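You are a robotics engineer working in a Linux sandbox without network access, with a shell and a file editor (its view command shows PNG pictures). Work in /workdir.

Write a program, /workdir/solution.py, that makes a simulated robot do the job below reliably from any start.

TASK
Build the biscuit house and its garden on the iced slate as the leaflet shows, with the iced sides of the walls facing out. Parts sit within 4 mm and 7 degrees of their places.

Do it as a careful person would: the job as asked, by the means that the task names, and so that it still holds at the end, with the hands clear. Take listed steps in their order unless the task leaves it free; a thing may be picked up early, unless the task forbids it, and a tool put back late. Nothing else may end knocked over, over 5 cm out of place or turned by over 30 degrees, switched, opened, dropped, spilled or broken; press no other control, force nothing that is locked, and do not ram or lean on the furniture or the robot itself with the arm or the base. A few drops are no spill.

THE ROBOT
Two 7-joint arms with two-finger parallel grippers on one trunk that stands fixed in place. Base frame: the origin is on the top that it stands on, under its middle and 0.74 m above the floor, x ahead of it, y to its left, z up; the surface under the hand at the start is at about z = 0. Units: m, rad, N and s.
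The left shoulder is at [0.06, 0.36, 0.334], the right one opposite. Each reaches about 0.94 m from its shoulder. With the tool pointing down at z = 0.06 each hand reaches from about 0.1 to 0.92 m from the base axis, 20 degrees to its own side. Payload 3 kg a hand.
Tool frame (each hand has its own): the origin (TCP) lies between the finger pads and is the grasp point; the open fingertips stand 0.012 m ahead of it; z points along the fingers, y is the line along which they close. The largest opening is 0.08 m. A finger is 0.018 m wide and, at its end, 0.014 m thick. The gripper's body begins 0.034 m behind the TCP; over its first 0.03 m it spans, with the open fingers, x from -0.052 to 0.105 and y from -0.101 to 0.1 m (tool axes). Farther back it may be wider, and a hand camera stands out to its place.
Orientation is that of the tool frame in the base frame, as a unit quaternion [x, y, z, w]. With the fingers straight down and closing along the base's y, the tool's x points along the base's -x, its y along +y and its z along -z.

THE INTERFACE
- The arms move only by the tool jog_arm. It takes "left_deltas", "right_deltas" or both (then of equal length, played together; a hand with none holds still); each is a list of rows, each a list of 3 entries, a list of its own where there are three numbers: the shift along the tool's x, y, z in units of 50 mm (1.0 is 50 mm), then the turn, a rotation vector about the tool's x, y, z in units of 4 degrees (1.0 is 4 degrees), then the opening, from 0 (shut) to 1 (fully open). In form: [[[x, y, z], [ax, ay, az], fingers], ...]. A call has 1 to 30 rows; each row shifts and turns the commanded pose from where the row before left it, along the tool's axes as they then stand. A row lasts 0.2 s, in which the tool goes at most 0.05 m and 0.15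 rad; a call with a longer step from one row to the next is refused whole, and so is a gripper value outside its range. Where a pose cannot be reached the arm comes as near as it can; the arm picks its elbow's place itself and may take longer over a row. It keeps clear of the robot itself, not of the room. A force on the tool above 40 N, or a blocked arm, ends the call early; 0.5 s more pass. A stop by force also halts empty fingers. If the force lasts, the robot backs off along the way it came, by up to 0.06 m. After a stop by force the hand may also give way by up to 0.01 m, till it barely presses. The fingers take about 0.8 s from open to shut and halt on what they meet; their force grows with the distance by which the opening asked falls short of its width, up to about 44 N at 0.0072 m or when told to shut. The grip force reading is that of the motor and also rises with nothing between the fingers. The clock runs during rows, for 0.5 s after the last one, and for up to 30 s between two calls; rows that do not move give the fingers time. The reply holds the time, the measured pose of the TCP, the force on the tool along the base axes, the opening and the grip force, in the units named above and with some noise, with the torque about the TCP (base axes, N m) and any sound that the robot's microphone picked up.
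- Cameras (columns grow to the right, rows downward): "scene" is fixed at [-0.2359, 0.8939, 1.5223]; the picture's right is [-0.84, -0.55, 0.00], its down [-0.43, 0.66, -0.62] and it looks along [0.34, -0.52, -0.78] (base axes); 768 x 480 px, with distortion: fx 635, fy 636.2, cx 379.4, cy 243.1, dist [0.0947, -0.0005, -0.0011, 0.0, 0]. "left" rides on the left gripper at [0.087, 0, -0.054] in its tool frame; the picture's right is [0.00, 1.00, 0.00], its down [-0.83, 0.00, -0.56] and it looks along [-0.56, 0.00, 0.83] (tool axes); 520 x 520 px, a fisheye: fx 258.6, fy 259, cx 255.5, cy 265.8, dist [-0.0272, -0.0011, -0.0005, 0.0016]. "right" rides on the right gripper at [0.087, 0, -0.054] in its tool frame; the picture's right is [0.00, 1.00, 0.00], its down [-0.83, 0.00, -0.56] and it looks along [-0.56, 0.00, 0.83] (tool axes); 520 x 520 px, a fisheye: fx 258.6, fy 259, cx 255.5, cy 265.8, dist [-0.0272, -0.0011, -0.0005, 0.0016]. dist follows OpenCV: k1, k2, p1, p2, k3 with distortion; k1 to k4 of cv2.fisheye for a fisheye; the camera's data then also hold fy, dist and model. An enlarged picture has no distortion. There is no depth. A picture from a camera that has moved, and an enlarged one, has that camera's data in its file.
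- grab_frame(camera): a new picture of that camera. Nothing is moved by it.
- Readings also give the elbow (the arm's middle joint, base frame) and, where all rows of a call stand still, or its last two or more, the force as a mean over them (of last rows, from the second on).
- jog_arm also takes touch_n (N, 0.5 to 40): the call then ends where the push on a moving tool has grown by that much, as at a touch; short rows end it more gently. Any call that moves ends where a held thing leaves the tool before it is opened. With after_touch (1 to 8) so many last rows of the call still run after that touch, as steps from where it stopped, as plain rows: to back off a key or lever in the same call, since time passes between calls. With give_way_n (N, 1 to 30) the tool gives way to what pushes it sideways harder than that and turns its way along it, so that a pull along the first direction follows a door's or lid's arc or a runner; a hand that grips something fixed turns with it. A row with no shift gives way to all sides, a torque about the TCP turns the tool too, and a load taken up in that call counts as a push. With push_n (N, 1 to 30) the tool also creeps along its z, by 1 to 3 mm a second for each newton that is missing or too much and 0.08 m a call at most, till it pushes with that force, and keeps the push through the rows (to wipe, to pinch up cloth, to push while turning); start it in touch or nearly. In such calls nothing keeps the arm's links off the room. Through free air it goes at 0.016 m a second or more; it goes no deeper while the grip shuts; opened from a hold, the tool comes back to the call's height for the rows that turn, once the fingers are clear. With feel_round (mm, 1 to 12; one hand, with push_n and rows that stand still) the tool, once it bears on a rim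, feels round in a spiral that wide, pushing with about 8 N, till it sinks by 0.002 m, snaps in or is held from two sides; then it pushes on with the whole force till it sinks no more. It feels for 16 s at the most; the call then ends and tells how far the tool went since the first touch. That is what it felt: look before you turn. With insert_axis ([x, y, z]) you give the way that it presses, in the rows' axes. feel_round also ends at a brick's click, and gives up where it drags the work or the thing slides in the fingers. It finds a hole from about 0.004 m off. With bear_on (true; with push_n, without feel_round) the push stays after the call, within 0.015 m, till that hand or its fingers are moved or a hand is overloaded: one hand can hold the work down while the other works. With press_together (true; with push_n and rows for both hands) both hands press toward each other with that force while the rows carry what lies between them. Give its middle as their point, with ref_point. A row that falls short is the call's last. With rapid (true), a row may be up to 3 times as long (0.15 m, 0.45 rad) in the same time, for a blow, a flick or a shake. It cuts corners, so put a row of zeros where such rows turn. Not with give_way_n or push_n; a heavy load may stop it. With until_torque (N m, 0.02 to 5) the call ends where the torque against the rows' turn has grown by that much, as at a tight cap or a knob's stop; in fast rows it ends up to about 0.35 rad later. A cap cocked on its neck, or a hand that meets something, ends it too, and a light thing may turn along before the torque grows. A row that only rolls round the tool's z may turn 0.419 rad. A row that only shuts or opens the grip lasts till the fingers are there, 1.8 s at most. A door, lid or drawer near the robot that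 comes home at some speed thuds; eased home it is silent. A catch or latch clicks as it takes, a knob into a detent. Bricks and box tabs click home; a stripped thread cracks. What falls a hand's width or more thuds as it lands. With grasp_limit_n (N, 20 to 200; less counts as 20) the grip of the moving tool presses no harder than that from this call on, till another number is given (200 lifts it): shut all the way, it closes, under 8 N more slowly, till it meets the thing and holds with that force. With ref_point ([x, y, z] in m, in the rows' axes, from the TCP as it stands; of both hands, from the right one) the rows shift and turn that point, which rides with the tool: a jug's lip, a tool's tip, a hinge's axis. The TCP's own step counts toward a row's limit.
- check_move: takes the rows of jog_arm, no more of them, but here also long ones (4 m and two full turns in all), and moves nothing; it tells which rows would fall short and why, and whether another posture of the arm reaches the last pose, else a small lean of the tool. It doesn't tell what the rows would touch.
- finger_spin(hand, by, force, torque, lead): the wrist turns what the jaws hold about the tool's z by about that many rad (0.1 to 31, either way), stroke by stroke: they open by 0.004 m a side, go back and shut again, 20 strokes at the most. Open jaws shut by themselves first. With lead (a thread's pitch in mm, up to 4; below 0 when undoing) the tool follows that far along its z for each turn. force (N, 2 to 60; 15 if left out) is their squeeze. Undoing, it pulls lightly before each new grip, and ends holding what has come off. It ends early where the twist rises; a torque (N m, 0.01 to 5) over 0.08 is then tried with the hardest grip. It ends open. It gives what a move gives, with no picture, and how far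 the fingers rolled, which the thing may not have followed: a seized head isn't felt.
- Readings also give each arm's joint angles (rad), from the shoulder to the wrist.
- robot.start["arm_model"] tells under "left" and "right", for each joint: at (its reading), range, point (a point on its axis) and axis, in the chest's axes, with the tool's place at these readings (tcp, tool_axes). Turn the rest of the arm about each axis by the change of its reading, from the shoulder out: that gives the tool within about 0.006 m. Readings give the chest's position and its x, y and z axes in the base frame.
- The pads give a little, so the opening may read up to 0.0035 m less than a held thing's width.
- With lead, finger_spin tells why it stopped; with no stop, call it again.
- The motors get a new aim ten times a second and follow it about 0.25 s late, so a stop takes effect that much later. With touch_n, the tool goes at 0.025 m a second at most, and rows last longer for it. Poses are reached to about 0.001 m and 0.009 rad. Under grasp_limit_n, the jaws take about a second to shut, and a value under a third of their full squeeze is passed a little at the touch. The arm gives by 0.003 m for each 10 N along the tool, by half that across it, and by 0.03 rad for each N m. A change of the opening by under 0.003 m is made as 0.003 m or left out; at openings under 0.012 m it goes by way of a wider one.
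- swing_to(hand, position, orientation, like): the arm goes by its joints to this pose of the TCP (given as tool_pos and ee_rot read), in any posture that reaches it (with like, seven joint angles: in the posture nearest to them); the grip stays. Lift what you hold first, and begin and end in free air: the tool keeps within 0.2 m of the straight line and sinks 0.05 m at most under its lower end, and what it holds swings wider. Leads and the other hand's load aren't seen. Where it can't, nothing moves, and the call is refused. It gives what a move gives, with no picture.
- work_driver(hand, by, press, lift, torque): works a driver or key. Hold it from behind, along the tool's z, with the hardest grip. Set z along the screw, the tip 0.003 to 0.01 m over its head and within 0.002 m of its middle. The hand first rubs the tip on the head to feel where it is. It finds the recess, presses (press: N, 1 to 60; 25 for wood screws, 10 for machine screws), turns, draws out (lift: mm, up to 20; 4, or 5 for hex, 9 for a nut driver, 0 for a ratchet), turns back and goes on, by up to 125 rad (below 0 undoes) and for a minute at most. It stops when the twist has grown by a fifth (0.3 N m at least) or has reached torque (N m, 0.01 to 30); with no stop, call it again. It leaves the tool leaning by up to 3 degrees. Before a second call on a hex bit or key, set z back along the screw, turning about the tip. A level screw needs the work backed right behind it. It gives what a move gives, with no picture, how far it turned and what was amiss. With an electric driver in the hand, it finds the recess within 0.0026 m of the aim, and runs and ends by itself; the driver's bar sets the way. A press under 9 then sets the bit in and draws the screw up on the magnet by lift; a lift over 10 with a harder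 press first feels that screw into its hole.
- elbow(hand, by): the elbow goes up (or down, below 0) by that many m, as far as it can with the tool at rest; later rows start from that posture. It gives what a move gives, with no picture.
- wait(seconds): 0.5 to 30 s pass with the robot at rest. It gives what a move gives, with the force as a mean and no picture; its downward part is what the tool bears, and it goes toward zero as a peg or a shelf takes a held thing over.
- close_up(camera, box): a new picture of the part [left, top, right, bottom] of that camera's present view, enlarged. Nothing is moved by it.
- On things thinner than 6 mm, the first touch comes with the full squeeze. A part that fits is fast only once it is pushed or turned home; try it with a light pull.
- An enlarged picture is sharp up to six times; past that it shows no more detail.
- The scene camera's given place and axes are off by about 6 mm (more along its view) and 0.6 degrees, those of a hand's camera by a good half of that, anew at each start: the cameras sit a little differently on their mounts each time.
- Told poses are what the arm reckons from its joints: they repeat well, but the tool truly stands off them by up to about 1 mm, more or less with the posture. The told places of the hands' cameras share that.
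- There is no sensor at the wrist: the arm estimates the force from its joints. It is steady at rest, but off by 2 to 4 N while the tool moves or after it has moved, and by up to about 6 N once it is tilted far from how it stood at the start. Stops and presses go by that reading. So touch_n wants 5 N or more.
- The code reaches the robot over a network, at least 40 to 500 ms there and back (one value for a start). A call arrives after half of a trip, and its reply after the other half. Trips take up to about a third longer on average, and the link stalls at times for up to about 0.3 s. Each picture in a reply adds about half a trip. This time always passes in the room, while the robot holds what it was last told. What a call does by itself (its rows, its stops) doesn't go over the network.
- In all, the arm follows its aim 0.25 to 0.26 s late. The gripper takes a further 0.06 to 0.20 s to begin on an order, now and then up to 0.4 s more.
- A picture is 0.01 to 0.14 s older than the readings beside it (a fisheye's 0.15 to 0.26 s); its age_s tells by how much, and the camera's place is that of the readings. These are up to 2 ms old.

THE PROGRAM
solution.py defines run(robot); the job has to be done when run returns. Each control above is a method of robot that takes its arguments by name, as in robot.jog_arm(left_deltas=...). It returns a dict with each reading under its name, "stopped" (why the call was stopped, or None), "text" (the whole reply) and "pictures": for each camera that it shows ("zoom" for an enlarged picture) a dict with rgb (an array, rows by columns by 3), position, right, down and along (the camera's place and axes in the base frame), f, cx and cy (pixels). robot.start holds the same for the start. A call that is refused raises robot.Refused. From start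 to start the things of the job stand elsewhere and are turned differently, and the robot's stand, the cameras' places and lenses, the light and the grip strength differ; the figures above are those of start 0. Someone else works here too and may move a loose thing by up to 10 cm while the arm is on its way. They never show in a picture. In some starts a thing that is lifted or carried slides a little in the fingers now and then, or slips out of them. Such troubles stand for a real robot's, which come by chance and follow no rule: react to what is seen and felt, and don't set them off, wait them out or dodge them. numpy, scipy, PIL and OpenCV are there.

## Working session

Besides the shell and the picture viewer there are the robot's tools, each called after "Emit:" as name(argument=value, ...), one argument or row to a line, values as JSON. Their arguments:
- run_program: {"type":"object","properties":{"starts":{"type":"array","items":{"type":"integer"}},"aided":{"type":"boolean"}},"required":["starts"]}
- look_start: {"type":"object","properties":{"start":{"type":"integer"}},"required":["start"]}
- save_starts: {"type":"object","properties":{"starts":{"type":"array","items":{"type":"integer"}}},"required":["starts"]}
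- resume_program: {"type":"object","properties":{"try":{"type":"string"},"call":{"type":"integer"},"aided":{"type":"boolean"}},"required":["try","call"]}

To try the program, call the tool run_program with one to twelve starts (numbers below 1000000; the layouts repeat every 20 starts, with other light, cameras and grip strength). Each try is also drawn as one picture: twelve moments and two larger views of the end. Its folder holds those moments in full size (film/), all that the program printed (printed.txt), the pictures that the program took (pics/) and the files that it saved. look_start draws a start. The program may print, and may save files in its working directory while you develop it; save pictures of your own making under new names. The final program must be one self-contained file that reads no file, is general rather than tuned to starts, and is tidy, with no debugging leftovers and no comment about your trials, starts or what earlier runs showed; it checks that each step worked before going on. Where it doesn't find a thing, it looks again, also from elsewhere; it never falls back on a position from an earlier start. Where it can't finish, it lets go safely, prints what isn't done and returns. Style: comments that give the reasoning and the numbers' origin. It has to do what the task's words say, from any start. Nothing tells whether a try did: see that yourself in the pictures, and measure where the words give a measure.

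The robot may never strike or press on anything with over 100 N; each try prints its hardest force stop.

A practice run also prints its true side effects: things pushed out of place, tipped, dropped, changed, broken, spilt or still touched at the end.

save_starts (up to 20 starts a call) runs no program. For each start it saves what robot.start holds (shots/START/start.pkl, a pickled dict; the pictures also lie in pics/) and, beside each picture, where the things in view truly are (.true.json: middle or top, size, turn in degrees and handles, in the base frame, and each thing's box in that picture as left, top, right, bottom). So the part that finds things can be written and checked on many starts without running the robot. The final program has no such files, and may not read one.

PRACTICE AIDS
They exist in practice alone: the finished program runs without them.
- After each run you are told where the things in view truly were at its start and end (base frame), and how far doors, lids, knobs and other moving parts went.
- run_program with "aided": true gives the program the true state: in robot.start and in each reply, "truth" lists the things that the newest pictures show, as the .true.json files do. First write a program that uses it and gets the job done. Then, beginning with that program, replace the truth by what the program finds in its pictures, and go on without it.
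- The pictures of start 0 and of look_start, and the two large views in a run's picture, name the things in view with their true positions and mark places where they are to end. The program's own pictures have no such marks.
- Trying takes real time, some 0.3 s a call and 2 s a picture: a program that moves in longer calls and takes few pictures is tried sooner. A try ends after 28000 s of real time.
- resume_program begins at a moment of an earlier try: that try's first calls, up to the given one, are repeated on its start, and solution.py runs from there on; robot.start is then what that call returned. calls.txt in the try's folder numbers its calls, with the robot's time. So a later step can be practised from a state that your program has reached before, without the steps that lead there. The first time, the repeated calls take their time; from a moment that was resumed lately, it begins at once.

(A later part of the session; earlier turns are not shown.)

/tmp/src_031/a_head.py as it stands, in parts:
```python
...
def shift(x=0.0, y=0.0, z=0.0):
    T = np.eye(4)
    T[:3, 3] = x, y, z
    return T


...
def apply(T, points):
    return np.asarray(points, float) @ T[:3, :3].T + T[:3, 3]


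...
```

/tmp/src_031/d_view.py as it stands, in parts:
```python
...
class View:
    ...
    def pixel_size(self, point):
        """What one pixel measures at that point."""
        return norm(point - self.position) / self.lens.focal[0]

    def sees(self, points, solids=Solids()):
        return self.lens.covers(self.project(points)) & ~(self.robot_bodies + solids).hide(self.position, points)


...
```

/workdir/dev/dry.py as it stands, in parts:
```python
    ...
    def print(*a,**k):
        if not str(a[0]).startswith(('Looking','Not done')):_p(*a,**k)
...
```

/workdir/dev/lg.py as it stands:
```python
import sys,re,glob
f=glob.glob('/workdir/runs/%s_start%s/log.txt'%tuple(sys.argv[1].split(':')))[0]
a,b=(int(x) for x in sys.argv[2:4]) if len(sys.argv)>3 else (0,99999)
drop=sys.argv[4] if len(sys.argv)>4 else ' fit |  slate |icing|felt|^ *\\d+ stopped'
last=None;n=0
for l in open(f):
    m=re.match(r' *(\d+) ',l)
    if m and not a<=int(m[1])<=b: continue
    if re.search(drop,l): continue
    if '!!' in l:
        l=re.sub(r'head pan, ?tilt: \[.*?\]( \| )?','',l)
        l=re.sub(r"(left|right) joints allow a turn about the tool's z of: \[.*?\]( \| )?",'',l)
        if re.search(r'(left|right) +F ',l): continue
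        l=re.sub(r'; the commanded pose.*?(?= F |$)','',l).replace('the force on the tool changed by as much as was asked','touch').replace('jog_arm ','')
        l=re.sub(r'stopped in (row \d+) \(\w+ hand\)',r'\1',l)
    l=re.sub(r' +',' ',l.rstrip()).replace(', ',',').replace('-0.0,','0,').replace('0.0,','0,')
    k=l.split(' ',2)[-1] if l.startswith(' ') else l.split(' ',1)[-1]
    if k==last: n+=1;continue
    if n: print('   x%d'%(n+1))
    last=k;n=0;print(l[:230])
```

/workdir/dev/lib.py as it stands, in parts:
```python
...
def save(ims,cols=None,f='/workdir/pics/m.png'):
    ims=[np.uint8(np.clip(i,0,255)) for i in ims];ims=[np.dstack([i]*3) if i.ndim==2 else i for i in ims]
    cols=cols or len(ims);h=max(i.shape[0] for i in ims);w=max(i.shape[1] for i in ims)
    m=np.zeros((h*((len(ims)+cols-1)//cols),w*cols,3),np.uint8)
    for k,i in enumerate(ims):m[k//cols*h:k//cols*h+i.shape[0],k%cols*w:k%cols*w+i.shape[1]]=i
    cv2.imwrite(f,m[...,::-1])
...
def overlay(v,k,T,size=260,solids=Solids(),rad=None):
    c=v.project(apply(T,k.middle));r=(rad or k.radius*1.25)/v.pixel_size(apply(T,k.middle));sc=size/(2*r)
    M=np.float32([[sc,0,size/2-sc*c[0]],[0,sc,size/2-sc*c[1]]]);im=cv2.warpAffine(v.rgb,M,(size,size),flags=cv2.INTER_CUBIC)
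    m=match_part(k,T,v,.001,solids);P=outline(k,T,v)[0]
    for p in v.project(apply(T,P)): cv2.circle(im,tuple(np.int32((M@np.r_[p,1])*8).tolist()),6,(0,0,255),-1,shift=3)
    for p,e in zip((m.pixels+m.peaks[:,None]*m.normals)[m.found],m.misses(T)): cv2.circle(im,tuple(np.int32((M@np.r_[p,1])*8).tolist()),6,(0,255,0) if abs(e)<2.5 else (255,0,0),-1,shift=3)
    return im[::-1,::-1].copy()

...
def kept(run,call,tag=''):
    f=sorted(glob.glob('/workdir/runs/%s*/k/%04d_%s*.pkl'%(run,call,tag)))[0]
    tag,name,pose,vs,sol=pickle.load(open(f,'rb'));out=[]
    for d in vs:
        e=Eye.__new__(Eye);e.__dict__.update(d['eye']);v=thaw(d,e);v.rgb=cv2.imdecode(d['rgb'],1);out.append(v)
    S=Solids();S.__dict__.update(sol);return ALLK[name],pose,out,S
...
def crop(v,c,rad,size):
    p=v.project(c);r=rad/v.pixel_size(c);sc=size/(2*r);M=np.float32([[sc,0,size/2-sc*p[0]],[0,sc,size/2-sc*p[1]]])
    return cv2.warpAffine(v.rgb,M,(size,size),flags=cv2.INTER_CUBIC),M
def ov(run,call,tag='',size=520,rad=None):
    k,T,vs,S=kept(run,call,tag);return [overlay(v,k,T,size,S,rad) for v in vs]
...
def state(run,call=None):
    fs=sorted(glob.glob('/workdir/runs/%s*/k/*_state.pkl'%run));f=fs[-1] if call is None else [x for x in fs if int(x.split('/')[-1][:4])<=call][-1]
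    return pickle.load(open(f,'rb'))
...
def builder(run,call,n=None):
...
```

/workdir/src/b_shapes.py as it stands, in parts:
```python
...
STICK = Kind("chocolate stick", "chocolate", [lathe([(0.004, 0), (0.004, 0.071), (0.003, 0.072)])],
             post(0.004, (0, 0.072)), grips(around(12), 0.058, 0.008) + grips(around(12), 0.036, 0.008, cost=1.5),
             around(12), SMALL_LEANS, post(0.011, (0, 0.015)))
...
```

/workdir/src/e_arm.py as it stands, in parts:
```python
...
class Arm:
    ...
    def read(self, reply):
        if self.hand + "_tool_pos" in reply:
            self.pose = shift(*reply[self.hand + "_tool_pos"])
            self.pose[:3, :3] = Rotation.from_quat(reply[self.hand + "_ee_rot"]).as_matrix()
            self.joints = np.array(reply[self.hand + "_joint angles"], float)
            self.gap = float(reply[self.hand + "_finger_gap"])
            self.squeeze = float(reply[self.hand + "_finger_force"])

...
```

```bash
cd /workdir; for s in 63 65 67; do echo "=== $s"; python dev/lg.py 034:$s 0 3000 'fit |fallen|slate|held|refused|remeasure|JUDGE|icing|watcher|loose|pinch|exact' | awk '/DROP/{p=1} p' | cut -c1-190 | head -38; done
```

```text
=== 63
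 100 DROP door gable [390.3 227.9 241.5 -120.0 -117.3 -3.5]
 100 TROUBLE released
 180 == FILL door gable clock 288.7 real 489
 180 PLAN door gable left 1.58 [68.8 -8.0 55.6 -82.4 -42.9 -42.9]
 183 confirm door gable 0.68 0.92 [0.9 -0.6 0.1 0.0 0.1 0.2]
 187 grip 0.0047 0.0053 [-0.3 0.2 -0.3 0.2 0.1 0.1]
 187 OFFER door gable left 1.58 [68.8 -8.0 55.6 -82.4 -42.9 -42.9] [-59.2 0.0 50.3 169.1 -0.0 61.6]
 191 aloft 0.3 [0.9 -1.0 0.1 2.7 -10.1 0.1]
 195 aloft 0.4 [1.4 0.6 0.1 4.2 -2.9 1.4]
 195 TAKE 0.82 [68.8 -8.3 55.2 -82.2 -42.8 -42.8] [-59.2 0.0 50.3 169.1 -0.0 61.6]
 197 offered 0.78 [-4.6 -3.1 -2.7 -1.5 -0.0 2.1]
 200 offered 0.87 [2.8 -2.6 -5.6 -1.3 -0.2 2.3]
 202 took 0.0055 [-1.2 0.1 -1.5 0.1 -0.1 0.0]
 225 !! right row 13: the force on the tool passed its limit at 77 N (the readings are from after the stop) F [0.6,0.6,-2.6] gap 0.0047
 225 stopped right stopped in row 13 (right hand): the force on the tool passed its limit at 77 N (the readings are from after the stop); the commanded pose is now the measured one [ 0.0001 
 227 seated door gable [3.8 -0.2 -3.2 0.2 1.9 0.3]
 236 seated door gable [4.7 0.2 1.7 -0.2 -4.9 -0.4]
 245 seated door gable [1.2 0.8 -0.4 0.2 -0.1 0.2]
 268 == FILL door gable clock 450.3 real 708
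 268 MEND door gable [0.0071 0.0401] ('right',np.float64(0.17),'[-0.7 0.0 82.9 179.3 -0.0 15.7]')
 271 confirm door gable 0.75 0.93 [-0.3 0.9 -0.3 0.2 0.3 0.2]
 277 grip 0.0047 0.006 [-0.3 -0.0 0.0 -0.1 -0.1 -0.4]
 290 seated door gable [1.8 -0.5 0.5 -0.1 -1.3 0.3]
 314 == FILL door gable clock 510.1 real 779
 314 MEND door gable [0.0069 0.0424] ('right',np.float64(0.13),'[0.0 0.0 81.5 -180.0 0.0 0.0]')
 317 confirm door gable 0.7 0.89 [1.4 0.3 -0.4 0.1 0.2 0.1]
 323 grip 0.0047 0.006 [-0.3 -1.0 0.3 -0.3 -0.4 -0.3]
 338 seated door gable [0.4 -0.3 0.6 -0.0 -0.1 -0.1]
 362 == FILL wall clock 571.1 real 860
 362 PLAN wall left 0.1 [-0.0 0.0 49.5 0.0 180.0 0.0]
 365 confirm wall 0.56 0.67 [0.0 0.9 0.3 -0.2 -0.3 -0.1]
 369 grip 0.0059 0.006 [-0.4 0.3 0.4 -0.4 -0.1 -0.2]
 387 !! left row 14: touch F [-0.2,1.5,0.1] gap 0.0059
 387 stopped left stopped in row 14 (left hand): the force on the tool changed by as much as was asked; the commanded pose now lies on the row's line,as far along as the tool got [ 0. -0.000
 389 seated wall [0.2 -0.5 -1.0 0.1 0.0 0.1]
 394 == FILL wall clock 621.0 real 926
 394 PLAN wall left 0.19 [0.0 0.0 49.5 180.0 -0.0 -0.0]
 398 confirm wall 0.79 0.93 [-0.5 0.3 0.0 -0.8 1.5 0.4]
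=== 65
 103 DROP door gable [388.4 248.1 239.9 -123.4 -124.1 7.7]
 103 TROUBLE released
 153 == FILL door gable clock 255.9 real 412
 153 PLAN door gable right 1.99 [-68.8 -10.5 55.6 -49.0 -94.2 -94.2]
 159 confirm door gable 0.75 0.97 [0.7 1.2 -0.8 -0.7 -0.2 0.9]
 165 grip 0.0046 0.0053 [-0.4 -1.1 -0.6 0.1 0.1 -0.1]
 165 OFFER door gable right 1.99 [-68.8 -10.5 55.6 -49.0 -94.2 -94.2] [59.2 -0.0 50.3 -169.1 0.0 61.6]
 170 aloft 0.35 [-1.3 -0.3 -0.3 -3.8 28.0 2.5]
 175 aloft 0.42 [-2.1 0.6 -1.8 -2.4 27.9 3.2]
 175 TAKE 0.67 [-69.5 -11.1 54.6 -48.8 -94.3 -94.1] [59.2 -0.0 50.3 -169.1 0.0 61.6]
 177 offered 0.18 [0.2 -2.0 -3.1 -0.2 0.1 0.3]
 180 offered 0.24 [-0.5 -2.5 0.5 -0.2 0.0 -0.6]
 182 took 0.0 [0.9 -0.4 0.2 -0.3 -0.2 -0.2]
 184 TROUBLE the other hand did not get hold of the door gable
 195 == FILL door gable clock 367.1 real 543
 195 SET DOWN door gable
 202 !! right right hand out of reach,approached as far as the arm can: row 3 (row 3: the arm is stretched; short by 0.027 m and 0.122 rad) F [0.2,-0.3,0.5] gap 0.0045
 203 !! right right hand out of reach,approached as far as the arm can: row 4 (row 4: the arm is stretched; short by 0.004 m and 0.0 rad) F [0.2,-0.2,1.7] gap 0.0045
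 250 == FILL door gable clock 485.1 real 683
 250 PLAN door gable left 6.15 [-67.1 -12.9 53.1 -30.4 -80.2 -96.4]
 253 confirm door gable 0.69 0.91 [2.9 0.1 -3.2 0.2 -0.1 -2.0]
 253 == FILL door gable clock 510.7 real 707
 253 STAGE snowman right 0.62 [ 0.33 -0.44 0.01] [1.2 -0.0 40.9 -177.3 0.0 31.3]
 259 confirm snowman 0.69 1.0 [-1.5 -0.2 0.1 0.0 1.0 3.6]
 263 grip 0.019 0.02 [-0.0 0.0 -0.1 -0.2 0.4 0.1]
 265 SET DOWN snowman
 276 == FILL door gable clock 581.7 real 800
 276 TROUBLE no grasp suits the door gable
 324 == FILL door gable clock 662.5 real 905
 324 PLAN door gable left 1.97 [-68.8 -10.5 55.6 -49.0 -94.2 -94.2]
 327 confirm door gable 0.63 0.84 [1.5 2.5 -2.3 0.6 0.7 -2.5]
 327 == FILL door gable clock 689.1 real 930
 327 TROUBLE no grasp suits the door gable
 374 == FILL door gable clock 768.7 real 1045
 374 PLAN door gable left 4.13 [-68.0 -11.9 54.4 -39.6 -87.3 -95.6]
 377 confirm door gable 0.73 0.93 [0.4 -2.0 -3.4 -1.2 1.2 -2.3]
 377 == FILL door gable clock 795.5 real 1068
 377 SHOVE door gable right 0.59 [-0.021 -0.021 0. ] [312.1 191.9 49.8 157.7 -65.3 -5.7] 0.08
=== 67
 67 DROP round window gable [397.2 285.9 240.3 125.5 124.5 -18.3]
 67 TROUBLE released
 122 == FILL round window gable clock 205.4 real 318
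 122 PLAN round window gable left 0.66 [68.8 8.0 55.6 82.4 -42.9 42.9]
 126 confirm round window gable 0.72 0.91 [-1.1 -0.0 -0.4 -0.4 0.0 -0.8]
 129 grip 0.0046 0.0053 [-0.8 0.1 -0.1 -0.0 0.2 0.1]
 129 OFFER round window gable left 0.66 [68.8 8.0 55.6 82.4 -42.9 42.9] [-59.2 0.0 50.3 0.0 140.0 0.0]
 135 aloft 0.35 [-2.1 -0.7 -0.3 -0.1 17.7 4.5]
 139 aloft 0.35 [-1.1 0.4 -1.1 0.5 19.0 6.0]
 139 TAKE 0.62 [68.3 8.1 55.1 82.2 -42.8 43.1] [-59.2 0.0 50.3 0.0 140.0 0.0]
 141 offered 0.87 [3.0 1.3 -2.3 0.8 0.1 -0.2]
 144 offered 0.92 [5.9 0.9 -4.4 0.2 -0.1 -0.3]
 146 took 0.0056 [-0.0 0.1 -0.7 0.2 -0.1 -0.1]
 171 seated round window gable [-1.6 0.2 0.3 -0.4 0.5 0.1]
 176 == FILL door gable clock 306.6 real 492
 176 PLAN door gable left 0.58 [0.6 0.0 82.9 -0.0 -170.0 0.0]
 180 confirm door gable 0.69 0.86 [0.1 0.6 0.4 0.2 0.3 -0.2]
 186 grip 0.0046 0.006 [-0.5 -0.4 -0.3 0.1 0.2 0.3]
 206 !! left row 7: touch F [0.1,-0.8,1.1] gap 0.0046
 206 stopped left stopped in row 7 (left hand): the force on the tool changed by as much as was asked; the commanded pose now lies on the row's line,as far along as the tool got [-0.0004 0.0
 209 seated door gable [-0.3 -0.2 -1.1 0.3 -0.1 -0.0]
 229 == FILL round window gable clock 384.5 real 587
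 229 MEND round window gable [0.0056 0.031 ] ('right',np.float64(0.24),'[0.0 0.0 81.5 -180.0 0.0 0.0]')
 232 confirm round window gable 0.71 0.9 [4.6 0.2 0.2 -0.0 -0.7 0.0]
 237 grip 0.0053 0.006 [0.6 -0.1 0.2 0.2 -0.1 0.0]
 250 seated round window gable [1.0 0.2 0.5 0.4 -0.6 0.0]
 274 == FILL round window gable clock 446.8 real 664
 274 MEND round window gable [0.0058 0.0324] ('right',np.float64(0.24),'[-0.0 0.0 81.5 -180.0 0.0 0.0]')
 277 confirm round window gable 0.72 0.9 [3.5 -0.4 0.0 -0.1 -0.6 0.1]
 281 grip 0.0049 0.006 [-0.5 0.6 -0.3 0.1 -0.1 0.1]
 295 seated round window gable [0.3 -0.1 -0.1 -0.1 -0.4 -0.3]
 319 == FILL wall clock 510.4 real 744
 319 PLAN wall left 0.27 [0.0 0.0 49.5 -180.0 0.0 0.0]
 322 confirm wall 0.56 0.68 [0.5 -0.1 0.2 -0.4 0.4 0.2]
 325 grip 0.0056 0.006 [-0.3 -0.4 0.2 -0.0 0.3 0.1]
 343 seated wall [0.7 0.7 -0.3 0.0 -0.2 0.2]
 348 == FILL wall clock 559.6 real 809
 348 PLAN wall left 0.82 [-23.0 0.0 1.5 0.0 -0.0 0.0]
```

```bash
cd /workdir; export OMP_NUM_THREADS=1; ls runs/034_start67/k | sed -n 8,30p | tr '\n' ' '; ls runs/034_start63/k | sed -n 12,40p | tr '\n' ' '; grep -i -n 'crack\|snap\|sound\|thud' runs/034_start6[3578]/trace.txt | cut -c1-60,200-420 | head -20; cat > /tmp/a.py <<'E'
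exec(open('/workdir/dev/lib.py').read())
ims=ov('034_start67',144,'offered',400)+ov('034_start67',171,'gauge',400)+ov('034_start67',232,'confirm',400)
ims+=ov('034_start63',200,'offered',400)+ov('034_start63',227,'gauge',400)+ov('034_start63',271,'confirm',400)
save(ims,4)
E
python /tmp/a.py
```

```text
0139_aloft_roundwindowgable.pkl 0141_offered_roundwindowgable.pkl 0144_offered_roundwindowgable.pkl 0160_gauge_roundwindowgable.pkl 0164_gauge_roundwindowgable.pkl 0171_gauge_roundwindowgable.pkl 0176_remeasure-42_roundwindowgable.pkl 0176_state.pkl 0180_confirm_doorgable.pkl 0197_gauge_doorgable.pkl 0201_gauge_doorgable.pkl 0209_gauge_doorgable.pkl 0214_remeasure-42_doorgable.pkl 0229_remeasure-42_doorgable.pkl 0229_remeasure-42_roundwindowgable.pkl 0229_state.pkl 0232_confirm_roundwindowgable.pkl 0241_gauge_roundwindowgable.pkl 0244_gauge_roundwindowgable.pkl 0250_gauge_roundwindowgable.pkl 0255_remeasure-42_roundwindowgable.pkl 0274_remeasure-42_doorgable.pkl 0274_remeasure-42_roundwindowgable.pkl 0180_state.pkl 0183_confirm_doorgable.pkl 0191_aloft_doorgable.pkl 0195_aloft_doorgable.pkl 0197_offered_doorgable.pkl 0200_offered_doorgable.pkl 0216_gauge_doorgable.pkl 0220_gauge_doorgable.pkl 0227_gauge_doorgable.pkl 0231_gauge_doorgable.pkl 0236_gauge_doorgable.pkl 0240_gauge_doorgable.pkl 0245_gauge_doorgable.pkl 0250_remeasure-42_doorgable.pkl 0268_remeasure-42_doorgable.pkl 0268_remeasure-42_roundwindowgable.pkl 0268_state.pkl 0271_confirm_doorgable.pkl 0281_gauge_doorgable.pkl 0284_gauge_doorgable.pkl 0290_gauge_doorgable.pkl 0295_remeasure-42_doorgable.pkl 0314_remeasure-42_doorgable.pkl 0314_remeasure-42_roundwindowgable.pkl 0314_state.pkl 0317_confirm_doorgable.pkl 0327_gauge_doorgable.pkl 0330_gauge_doorgable.pkl 0333_gauge_doorgable.pkl runs/034_start63/trace.txt:100:100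 160.2 286 jog_arm left [3
runs/034_start65/trace.txt:103:103 177.0 298 jog_arm right [
runs/034_start67/trace.txt:67:67 113.6 209 jog_arm left [397
runs/034_start68/trace.txt:158:159 320.2 455 jog_arm left [3
```

View /workdir/pics/m.png

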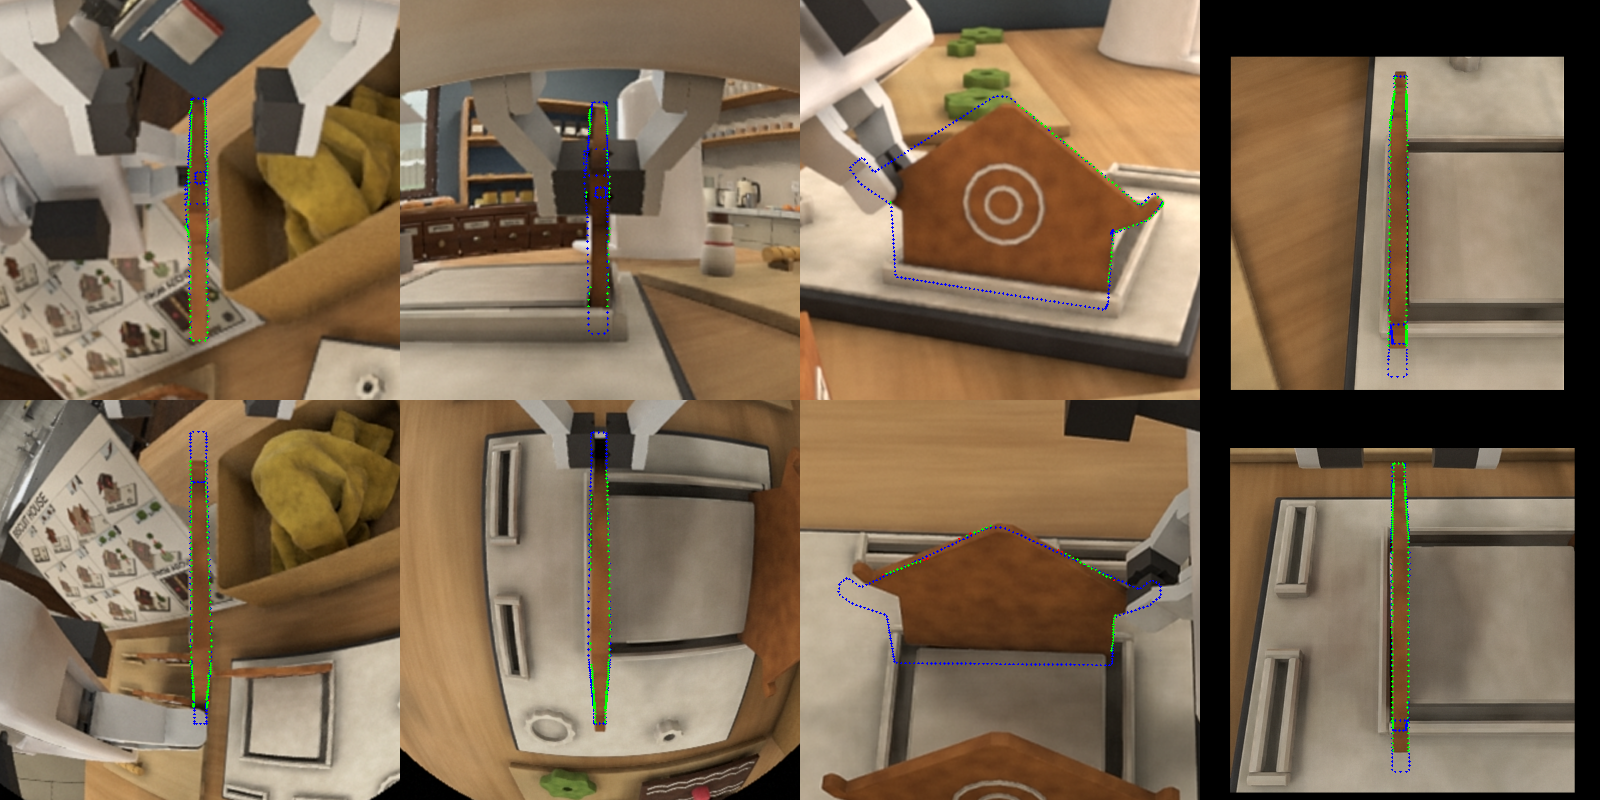

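```bash
cd /workdir; export OMP_NUM_THREADS=1; cat > /tmp/a.py <<'E'
exec(open('/workdir/dev/lib.py').read())
def raw(r,c,t,i,size=400):
    k,T,vs,S=kept(r,c,t);return crop(vs[i],apply(T,k.middle),k.radius*1.15,size)[0][::-1,::-1]
ims=[raw('034_start67',160,'gauge',1),raw('034_start67',164,'gauge',1),raw('034_start67',176,'remeasure',1),raw('034_start67',229,'remeasure-42_round',1)]
ims+=[raw('034_start63',216,'gauge',1),raw('034_start63',220,'gauge',1),raw('034_start63',231,'gauge',1),raw('034_start63',250,'remeasure',1)]
save(ims,4)
E
python /tmp/a.py; sed -n '143,176p' runs/034_start67/trace.txt | awk '{print}' | sed -E 's/\[ ?-?[0-9]\.[0-9]+ +[^]]*\] (None|\[[^]]*\])//' | cut -c1-170;  for s in 60 61 62 68; do echo "=== $s"; python dev/lg.py 034:$s 0 3000 | grep -E 'OFFER|TAKE|took|aloft|offered|TROUBLE' | cut -c1-150 | head -20; done
```

```text
143 251.8 398 wait right [399.7 -48.8 289.5 -0.7 -165.2 -70.2]  0.0301 [1.1, 0.8, 0.4] []
144 251.8 399 grab_frame right [399.7 -48.8 289.5 -0.7 -165.2 -70.2]  0.0301 None 
145 254.6 402 jog_arm right [399.8 -24.8 265.6 0.5 166.2 68.7]  0.0301 [0.5, -0.4, 0.3] []
146 257.2 406 jog_arm right [399.9 -25.0 266.6 0.5 166.3 68.9]  0.0056 [0.1, -1.0, 1.4] []
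147 258.8 408 jog_arm left [499.1 31.1 220.5 134.2 -17.7 7.3]  0.0126 [0.6, 0.3, 1.6] []
148 260.6 411 jog_arm left [499.6 44.6 235.1 134.2 -17.7 7.3]  0.0126 [1.2, -1.0, 0.7] []
149 261.8 413 jog_arm left [499.3 87.7 277.4 134.2 -17.7 7.5]  0.0126 [1.8, -0.5, -0.3] []
150 263.5 415 jog_arm right [399.5 -39.7 279.8 -0.7 -166.0 -68.8]  0.0053 [0.4, 0.8, -1.2] []
151 264.5 417 jog_arm right [399.8 -81.9 322.6 -0.9 -166.1 -68.8]  0.0053 [0.6, -0.1, -1.4] []
152 269.4 426 swing_to left [524.1 184.3 211.7 -171.1 37.7 -5.3]  0.0126 [0.3, -1.0, -0.8] []
153 271.2 429 swing_to left [555.3 275.0 334.8 -122.9 25.7 -8.5]  0.0126 [1.2, -1.7, -0.2] []
154 275.7 435 swing_to left [340.9 513.4 403.6 -43.9 172.1 1.2]  0.0126 [1.1, -0.8, 0.7] []
155 279.1 441 swing_to right [368.9 110.4 239.8 -155.9 39.0 56.6]  0.0053 [0.8, -1.0, -0.3] []
156 281.9 445 jog_arm left [340.9 513.4 403.5 -43.7 172.1 1.2]  0.0801 [0.7, -1.0, 0.4] []
157 286.8 452 swing_to left [363.7 404.8 199.4 123.3 103.5 -28.1]  0.0801 [0.6, 0.0, 1.9] []
158 287.8 454 wait left [363.7 404.8 199.3 123.2 103.6 -28.2]  0.0801 [0.6, 0.0, 1.9] []
159 287.8 454 close_up left [363.7 404.8 199.3 123.2 103.6 -28.2]  0.0801 None 
160 287.8 456 grab_frame right [369.0 110.5 239.9 -156.0 38.8 56.8]  0.0053 None 
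161 290.7 460 jog_arm right [365.9 112.4 103.0 -157.8 39.7 54.0]  0.0053 [0.4, -0.3, -1.3] []
162 292.1 462 jog_arm right [365.5 113.2 88.3 -157.7 39.9 54.0]  0.0053 [0.8, -0.2, -0.8] []
163 292.1 463 close_up left [363.7 404.8 199.3 123.2 103.6 -28.2]  0.0801 None 
164 292.1 464 grab_frame right [365.5 113.2 88.3 -157.7 39.9 54.0]  0.0053 None 
165 294.9 472 jog_arm right [365.1 112.9 79.6 -157.1 39.6 54.9]  0.0053 [-0.2, 0.6, 0.0] []
166 295.7 473 jog_arm right [366.2 113.1 79.6 -157.1 39.6 54.7]  0.0053 [0.9, 0.1, 0.3] []
167 296.5 474 jog_arm right [365.4 113.2 78.8 -157.5 40.1 55.4]  0.0053 [0.9, -0.5, -1.0] []
168 297.2 475 jog_arm right [365.2 113.0 78.6 -157.0 39.8 55.3]  0.0053 [0.6, -0.4, -1.1] []
169 300.4 479 jog_arm right [366.4 112.4 67.3 -157.3 39.7 54.6]  0.0053 [-0.1, -0.7, 0.2] []
170 300.4 479 close_up left [363.7 404.8 199.3 123.2 103.6 -28.2]  0.0801 None 
171 300.4 481 grab_frame right [366.4 112.4 67.3 -157.3 39.7 54.6]  0.0053 None 
172 303.7 487 jog_arm right [366.3 112.3 67.2 -157.3 39.7 54.6]  0.0161 [-0.2, -0.8, 0.2] []
173 305.6 489 jog_arm right [366.7 112.2 92.2 -157.3 39.7 54.6]  0.0161 [0.9, -0.7, -1.7] []
174 306.6 490 jog_arm right [366.3 113.1 127.1 -157.3 39.7 54.6]  0.0161 [0.2, -0.8, -0.9] []
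175 306.6 491 close_up left [363.7 404.8 199.3 123.2 103.6 -28.4]  0.0801 None 
176 306.6 492 grab_frame right [366.3 113.1 127.1 -157.3 39.7 54.6]  0.0161 None 
=== 60
 68 TROUBLE released
 133 OFFER round window gable left 5.08 [-68.8 10.5 55.6 49.0 -94.2 94.2] [58.8 0.0 50.2 -0.0 -150.0 -0.0]
 137 aloft 0.94 [-0.9 2.1 2.7 -0.4 6.5 -5.9]
 141 aloft 0.94 [-0.7 0.2 0.2 -0.1 0.0 0.1]
 141 TAKE 0.77 [-68.3 12.9 58.9 50.8 -102.2 97.4] [58.8 0.0 50.2 -0.0 -150.0 -0.0]
 143 offered 0.92 [-1.0 2.1 -0.8 -0.3 -0.1 -0.4]
 146 offered 0.95 [-3.1 1.9 -1.1 -0.1 -0.0 -0.3]
 148 took 0.0058 [-1.1 -0.5 -0.6 0.4 0.2 -0.3]
 188 TROUBLE the round window gable has shifted in the fingers
 661 TROUBLE no round window gable was found
 738 TROUBLE no round window gable was found
 815 TROUBLE no round window gable was found
=== 61
 104 TROUBLE released
 695 TROUBLE the fingers did not get hold of the tiny star
 909 TROUBLE no grasp suits the snowman
 958 TROUBLE no grasp suits the snowman
1003 TROUBLE no grasp suits the snowman
=== 62
 70 TROUBLE released
 461 OFFER round window gable left 1.27 [68.8 8.0 55.6 82.4 -42.9 42.9] [-59.2 0.0 50.3 0.0 140.0 0.0]
 466 aloft 0.54 [-0.1 -1.0 0.9 0.4 7.8 4.0]
 470 aloft 0.91 [0.2 -1.2 2.1 0.2 -9.8 -0.4]
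 470 TAKE 0.59 [68.8 9.0 57.5 86.6 -45.8 34.3] [-59.2 0.0 50.3 0.0 140.0 0.0]
 472 offered 0.81 [5.6 3.8 0.7 0.7 1.1 0.5]
 475 offered 0.94 [0.1 3.4 -0.2 0.5 0.4 0.3]
 477 took 0.0061 [0.6 0.6 -1.6 0.3 -0.2 -0.0]
 931 TROUBLE released
1266 TROUBLE the large star does not go into its place
1336 TROUBLE the large star does not go into its place
1459 TROUBLE the large star does not go into its place
1531 TROUBLE the large star does not go into its place
1657 TROUBLE the large star does not go into its place
1803 TROUBLE the large star does not go into its place
=== 68
 69 TROUBLE the round window gable slipped out of the fingers
 159 TROUBLE released
 256 OFFER door gable left 2.48 [-68.8 8.0 55.6 82.4 42.9 -42.9] [59.2 -0.0 50.3 -169.1 0.0 61.6]
 264 aloft 0.65 [-1.9 1.7 -0.1 -1.7 -11.9 -4.5]
 268 aloft 0.65 [-0.4 -0.2 0.3 -0.2 -0.8 -0.6]
 268 TAKE 0.72 [-69.8 7.7 54.9 90.5 48.0 -32.1] [58.8 -0.0 50.2 -173.9 0.0 46.6]
 270 offered 0.16 [0.8 2.4 -4.3 0.5 0.1 -0.5]
 273 offered 0.17 [0.0 -7.0 -2.0 0.2 -0.0 0.3]
 275 took 0.0 [0.0 -0.1 0.3 0.3 0.2 0.3]
 277 TROUBLE the other hand did not get hold of the door gable
 357 OFFER door gable left 3.84 [-68.8 8.0 55.6 82.4 42.9 -42.9] [59.2 0.0 50.3 -0.0 -140.0 -0.0]
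 364 aloft 0.69 [-1.6 1.5 2.8 4.1 -5.6 -2.2]
 368 aloft 0.73 [-3.7 -1.9 -1.2 1.0 2.8 -1.8]
 368 TAKE 0.66 [-70.1 10.9 53.9 81.9 46.7 -35.5] [58.8 -0.0 50.2 -173.9 0.0 46.6]
 370 offered 0.78 [1.5 0.1 0.1 -2.0 0.2 0.6]
 373 offered 0.85 [-0.7 -1.3 0.1 -3.2 -0.3 0.5]
 375 took 0.006 [-0.0 0.6 -0.3 0.1 0.1 -0.2]
```

View /workdir/pics/m.png

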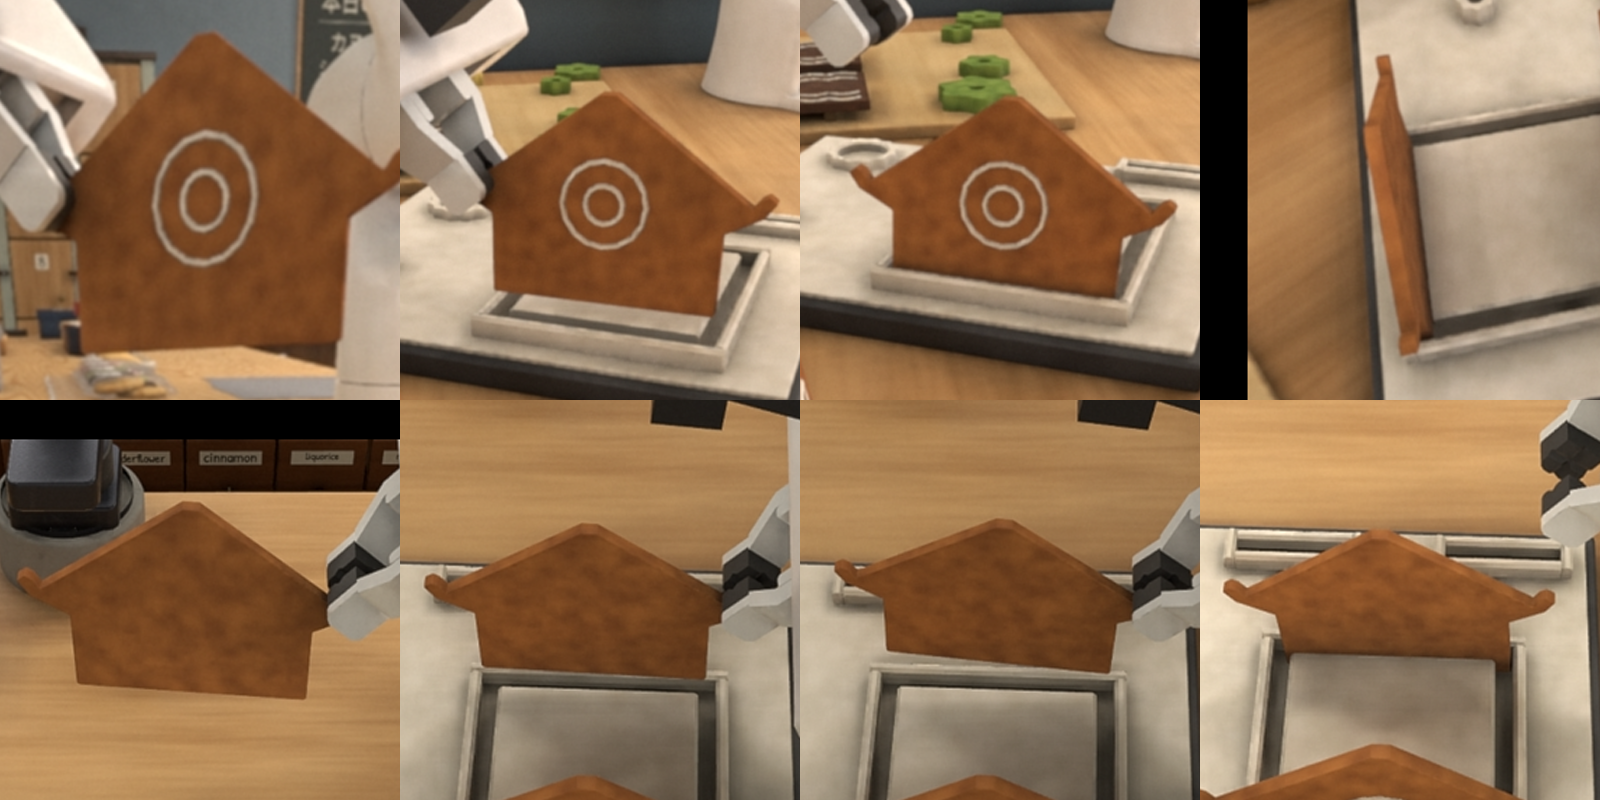

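```bash
cd /workdir; F='fallen|slate|held|refused|remeasure|JUDGE|icing|watcher|loose|pinch|exact|False'; echo == 61; python dev/lg.py 034:61 680 720 "$F" | cut -c1-170 | head -14;  python dev/lg.py 034:61 840 1005 "$F" | cut -c1-170 | grep -v 'fit fence'| head -24; echo == 66; python dev/lg.py 034:66 330 620 "$F" | grep -v 'fit [a-r]\|fit small\|fit tiny' | cut -c1-170 | tail -32; echo == 69;  python dev/lg.py 034:69 140 620 "$F" | grep -v 'fit [a-v]\|fit waf' | cut -c1-170 | head -40
```

```text
== 61
 682 == FILL tiny star clock 1085.6 real 1354
 682 PLAN tiny star right 2.05 [1.7 -0.0 16.9 -0.0 -150.0 -0.0]
 689 confirm tiny star 0.82 1.0 [0.1 -0.4 0.1 -0.1 -0.3 0.3]
 692 grip 0.0 0.0246525 [0.5 -0.8 -0.1 0.1 -0.1 0.0]
 695 TROUBLE the fingers did not get hold of the tiny star
 841 grip 0.0483 0.05 [0.1 -0.7 -0.4 -0.1 -0.1 -0.0]
 866 seated fence [1.2 -1.1 0.3 -0.1 -0.1 0.4]
 871 == FILL fence clock 1390.6 real 1696
 871 PLAN fence left 1.0 [-0.0 -1.5 29.7 -113.4 -113.4 -25.1]
 875 confirm fence 0.8 0.99 [-1.0 -2.1 -0.2 -1.0 0.0 0.3]
 879 grip 0.0483 0.05 [-0.5 -0.2 -0.7 -0.1 0.4 -0.0]
 904 seated fence [-0.8 -0.5 0.6 1.0 1.6 -0.8]
 909 == FILL snowman clock 1445.9 real 1773
 909 TROUBLE no grasp suits the snowman
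 958 fit snowman 0.48 [0.159 0.2539 0.0005] True
 958 == FILL snowman clock 1518.0 real 1848
 958 TROUBLE no grasp suits the snowman
1003 fit snowman 0.46 [0.1594 0.2542 0.0007] True
1003 == FILL snowman clock 1581.3 real 1920
1003 TROUBLE no grasp suits the snowman
1005 END real 1932 cpu 207 MB 552
== 66
 359 seated roof [-0.1 -0.5 0.2 0.3 0.7 0.1]
 364 == FILL roof clock 730.5 real 900
 364 PLAN roof right 0.5 [0.6 -0.6 22.4 -63.5 -153.3 -8.4]
 399 confirm roof 0.74 1.0 [-0.9 0.1 1.6 -0.3 1.0 -0.0]
 405 grip 0.0172 0.0172 [0.1 -0.5 -0.2 0.2 0.1 0.1]
 427 seated roof [-1.2 -0.1 -0.6 -0.1 -0.0 0.1]
 452 == FILL wafer roll clock 921.0 real 1108
 452 STAGE snowman left 1.26 [ 0.33 -0.42 0. ] [0.9 1.5 41.4 139.3 80.4 -37.3]
 455 confirm snowman 0.0 0.0 [2.1 3.9 0.0 0.0 0.0 0.0]
 455 TROUBLE the snowman is no longer where it was seen
 505 fit wafer roll 0.6 [0.259 0.3952 0.0171] True
 505 fit snowman 0.48 [0.2508 0.5327 0.0022] True
 505 == FILL wafer roll clock 1038.9 real 1251
 505 STAGE snowman left 0.93 [ 0.45 -0.34 0.01] [0.9 -1.5 41.4 -139.3 80.4 37.3]
 508 confirm snowman 0.65 0.96 [-0.8 1.8 -0.1 1.0 0.5 2.5]
 511 grip 0.0188 0.02 [0.3 0.8 0.3 -0.1 0.1 0.1]
 513 SET DOWN snowman
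 518 !! left row 8: touch F [-2.2,0.4,0.6] gap 0.0188
 518 stopped left stopped in row 8 (left hand): the force on the tool changed by as much as was asked; the commanded pose now lies on the row's line,as far along as the t
 519 !! left row 5: touch F [-2.8,-0.3,0.8] gap 0.0188
 519 stopped left stopped in row 5 (left hand): the force on the tool changed by as much as was asked; the commanded pose now lies on the row's line,as far along as the t
 522 == FILL wafer roll clock 1106.4 real 1316
 522 TROUBLE no grasp suits the wafer roll
 570 fit wafer roll 0.59 [0.2589 0.3953 0.0172] True
 570 fit snowman 0.5 [ 0.4026 -0.2745 0.0259] True
 570 == FILL wafer roll clock 1191.2 real 1422
 570 TROUBLE no grasp suits the wafer roll
 615 fit wafer roll 0.57 [0.2587 0.3955 0.0168] True
 615 fit snowman 0.46 [ 0.4035 -0.2743 0.0236] True
 615 == FILL wafer roll clock 1291.3 real 1523
 615 TROUBLE no grasp suits the wafer roll
 617 END real 1541 cpu 212 MB 468
== 69
 147 == FILL wall clock 223.4 real 366
 147 PLAN wall left 0.1 [-0.0 0.0 49.5 0.0 180.0 -0.0]
 150 confirm wall 0.53 0.66 [-1.5 0.8 0.4 -0.7 -0.3 -0.1]
 156 grip 0.0059 0.006 [0.2 -0.7 0.7 -0.4 0.4 -0.0]
 163 !! left heard: thud F [0.5,0.6,-0.8] gap 0.0363
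 163 DROP wall [367.0 160.2 240.6 123.6 123.8 7.9]
 163 TROUBLE released
 213 fit wall 0.6 [0.394 0.2733 0.0099] True
 213 fit wall 0.57 [0.2949 0.235 0.018 ] True
 220 == FILL wall clock 352.8 real 515
 220 PLAN wall right 0.34 [0.0 -0.0 49.5 -180.0 0.0 0.0]
 226 confirm wall 0.47 0.57 [-1.2 -0.5 0.1 -0.2 0.2 0.2]
 230 grip 0.0059 0.006 [0.5 -0.0 0.2 -0.2 -0.1 0.1]
 250 seated wall [1.1 -0.4 -0.3 -0.2 -1.3 0.2]
 255 == FILL wall clock 408.8 real 582
 255 SHOVE wall right 0.71 [ 0.029 -0.008 0. ] [361.0 195.7 35.7 -141.3 -105.9 -27.8] 0.08
 261 confirm wall 0.89 1.0 [0.3 -0.7 0.0 -1.4 0.1 -0.1]
 263 !! right row 10: touch F [-2.9,0,1.4] gap 0.0799
 263 stopped right stopped in row 10 (right hand): the force on the tool changed by as much as was asked; the commanded pose now lies on the row's line,as far along as th
 263 touch [0.5 -0.3 1.4 0.0 0.0 0.0]
 318 fit wall 0.59 [0.3134 0.2306 0.0152] True
 325 == FILL wall clock 545.5 real 734
 325 STAGE snowman right 2.15 [ 0.45 -0.42 0. ] [1.5 -0.9 41.4 -161.1 43.2 43.2]
 332 confirm snowman 0.67 0.96 [-1.7 0.5 -0.1 0.7 1.0 -4.0]
 337 grip 0.0189 0.02 [-0.2 0.3 -0.6 0.3 0.1 -0.1]
 339 SET DOWN snowman
 353 == FILL wall clock 611.7 real 808
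 353 TROUBLE no grasp suits the wall
 403 fit wall 0.51 [0.3132 0.2301 0.016 ] True
 410 == FILL wall clock 719.4 real 932
 410 TROUBLE no grasp suits the wall
 456 fit wall 0.6 [0.3132 0.2306 0.0153] True
 463 == FILL wall clock 811.2 real 1042
 463 TROUBLE no grasp suits the wall
 466 END real 1062 cpu 144 MB 461
```

```bash
cd /workdir; export OMP_NUM_THREADS=1; python dev/lg.py 034:66 0 620 | grep -E 'fit choc|TROUBLE|DROP|STAGE|SHOVE|OFFER|DRAW' | cut -c1-140; python - <<'E'
exec(open('/workdir/dev/lib.py').read())
for c in (452,505,615):
    print(c,[(n,(T[:3,3]*1000).round().tolist(),round(T[2,2],2)) for n,T,i in state('034_start66',c)['parts'] if i is None])
E
grep -h -E 'PLAN snowman|STAGE snowman|SHOVE snowman' runs/03[01]_start{101,81}/log.txt
```

```text
 184 DROP wall [339.3 47.7 239.0 -123.8 124.2 -7.0]
 184 TROUBLE released
 254 OFFER wall left 3.7 [-37.8 10.9 26.0 87.8 23.5 23.5] [1.2 -0.0 51.9 -177.3 0.0 31.3]
 452 STAGE snowman left 1.26 [ 0.33 -0.42 0. ] [0.9 1.5 41.4 139.3 80.4 -37.3]
 455 TROUBLE the snowman is no longer where it was seen
 505 STAGE snowman left 0.93 [ 0.45 -0.34 0.01] [0.9 -1.5 41.4 -139.3 80.4 37.3]
 522 TROUBLE no grasp suits the wafer roll
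 570 TROUBLE no grasp suits the wafer roll
 615 TROUBLE no grasp suits the wafer roll
452 [('large star', [284.0, -123.0, 10.0], np.float64(1.0)), ('small star', [265.0, -231.0, 10.0], np.float64(1.0)), ('wafer roll', [259.0, 395.0, 17.0], np.float64(1.0)), ('fence', [325.0, 358.0, 10.0], np.float64(1.0)), ('fence', [325.0, 438.0, 10.0], np.float64(1.0)), ('medium star', [280.0, -293.0, 10.0], np.float64(1.0)), ('tiny star', [280.0, -351.0, 10.0], np.float64(1.0)), ('snowman', [320.0, 499.0, 0.0], np.float64(1.0)), ('meringue tip', [365.0, -362.0, 10.0], np.float64(1.0)), ('chocolate stick', [461.0, -346.0, 10.0], np.float64(1.0))]
505 [('large star', [284.0, -123.0, 10.0], np.float64(1.0)), ('small star', [265.0, -231.0, 10.0], np.float64(1.0)), ('wafer roll', [259.0, 395.0, 17.0], np.float64(1.0)), ('medium star', [280.0, -293.0, 10.0], np.float64(1.0)), ('fence', [325.0, 358.0, 10.0], np.float64(1.0)), ('fence', [325.0, 438.0, 10.0], np.float64(1.0)), ('tiny star', [280.0, -350.0, 10.0], np.float64(1.0)), ('meringue tip', [365.0, -362.0, 10.0], np.float64(1.0)), ('snowman', [251.0, 532.0, 0.0], np.float64(1.0)), ('chocolate stick', [316.0, 105.0, 114.0], np.float64(-0.0))]
615 [('large star', [284.0, -123.0, 10.0], np.float64(1.0)), ('fence', [325.0, 358.0, 10.0], np.float64(1.0)), ('fence', [325.0, 438.0, 10.0], np.float64(1.0)), ('wafer roll', [259.0, 396.0, 17.0], np.float64(1.0)), ('tiny star', [281.0, -351.0, 10.0], np.float64(1.0)), ('medium star', [281.0, -295.0, 10.0], np.float64(1.0)), ('snowman', [403.0, -274.0, 25.0], np.float64(-0.06)), ('small star', [265.0, -230.0, 10.0], np.float64(1.0)), ('chocolate stick', [304.0, 105.0, 114.0], np.float64(-0.0)), ('meringue tip', [366.0, -363.0, 10.0], np.float64(1.0))]
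 863 PLAN snowman left 4.75 [1.3 -2.3 41.1 -66.7 -115.6 -31.1]
 195 STAGE snowman left 4.2 [ 0.29 -0.26  0.01] [1.3 -2.3 41.1 -66.7 -115.6 -31.1]
```

```bash
cd /workdir; export OMP_NUM_THREADS=1; grep -E 'fit choc' runs/034_start66/log.txt | head -24; grep -n 'fit\b' dev/lg.py; cat > /tmp/a.py <<'E'
exec(open('/workdir/dev/lib.py').read())
b,P=builder('034_start66',505);print([os.path.basename(f) for f in glob.glob('/workdir/runs/034_start66/k/*survey*')])
c=max(int(os.path.basename(f)[:4]) for f in glob.glob('/workdir/runs/034_start66/k/*survey*') if int(os.path.basename(f)[:4])<=505)
k,T,vs,S=kept('034_start66',c,'survey')
st=[p for p in b.scene.parts if p.kind is STICK][0]
ims=[]
for pose in (st.pose,shift(.461,-.346,.01)):
    m=apply(pose,STICK.middle)
    for v in sorted((v for v in vs if v.sees(m[None])[0]), key=lambda v: v.pixel_size(m))[:5]: ims.append(overlay(v,STICK,pose,300,rad=.07))
    while len(ims)%5: ims.append(ims[0]*0)
save(ims,5)
E
python /tmp/a.py
```

```text
  61 fit chocolate stick 0.61 [ 0.4834 -0.1995  0.0207] True
  61 fit chocolate stick 0.3 [ 0.4609 -0.3467  0.0096] False
  61 fit chocolate stick 0.29 [ 0.461  -0.3465  0.0097] False
 235 fit chocolate stick 0.3 [ 0.365  -0.189   0.0243] False
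 235 fit chocolate stick 0.3 [ 0.4361 -0.189   0.0246] False
 235 fit chocolate stick 0.29 [ 0.4351 -0.1893  0.0267] False
 235 fit chocolate stick 0.27 [ 0.461  -0.3464  0.0097] True
 505 fit chocolate stick 0.33 [0.3157 0.1051 0.114 ] True
 505 fit chocolate stick 0.31 [0.387  0.1032 0.1139] False
 505 fit chocolate stick 0.31 [0.3745 0.1032 0.114 ] False
 505 fit chocolate stick 0.3 [0.3033 0.1056 0.1142] False
 505 fit chocolate stick 0.13 [ 0.4617 -0.3458  0.0089] False
 570 fit chocolate stick 0.38 [0.3029 0.1061 0.1139] True
 570 fit chocolate stick 0.36 [0.3035 0.1057 0.1141] False
 570 fit chocolate stick 0.36 [0.3739 0.1035 0.114 ] False
 570 fit chocolate stick 0.32 [ 0.4608 -0.3446  0.0101] False
 570 fit chocolate stick 0.32 [0.3743 0.1038 0.1138] False
 615 fit chocolate stick 0.36 [0.3036 0.1055 0.1143] True
4:drop=sys.argv[4] if len(sys.argv)>4 else ' fit |  slate |icing|felt|^ *\\d+ stopped'
['0235_survey_wall.pkl', '0570_survey_wall.pkl', '0061_survey_wall.pkl', '0615_survey_wall.pkl', '0505_survey_wall.pkl']
```

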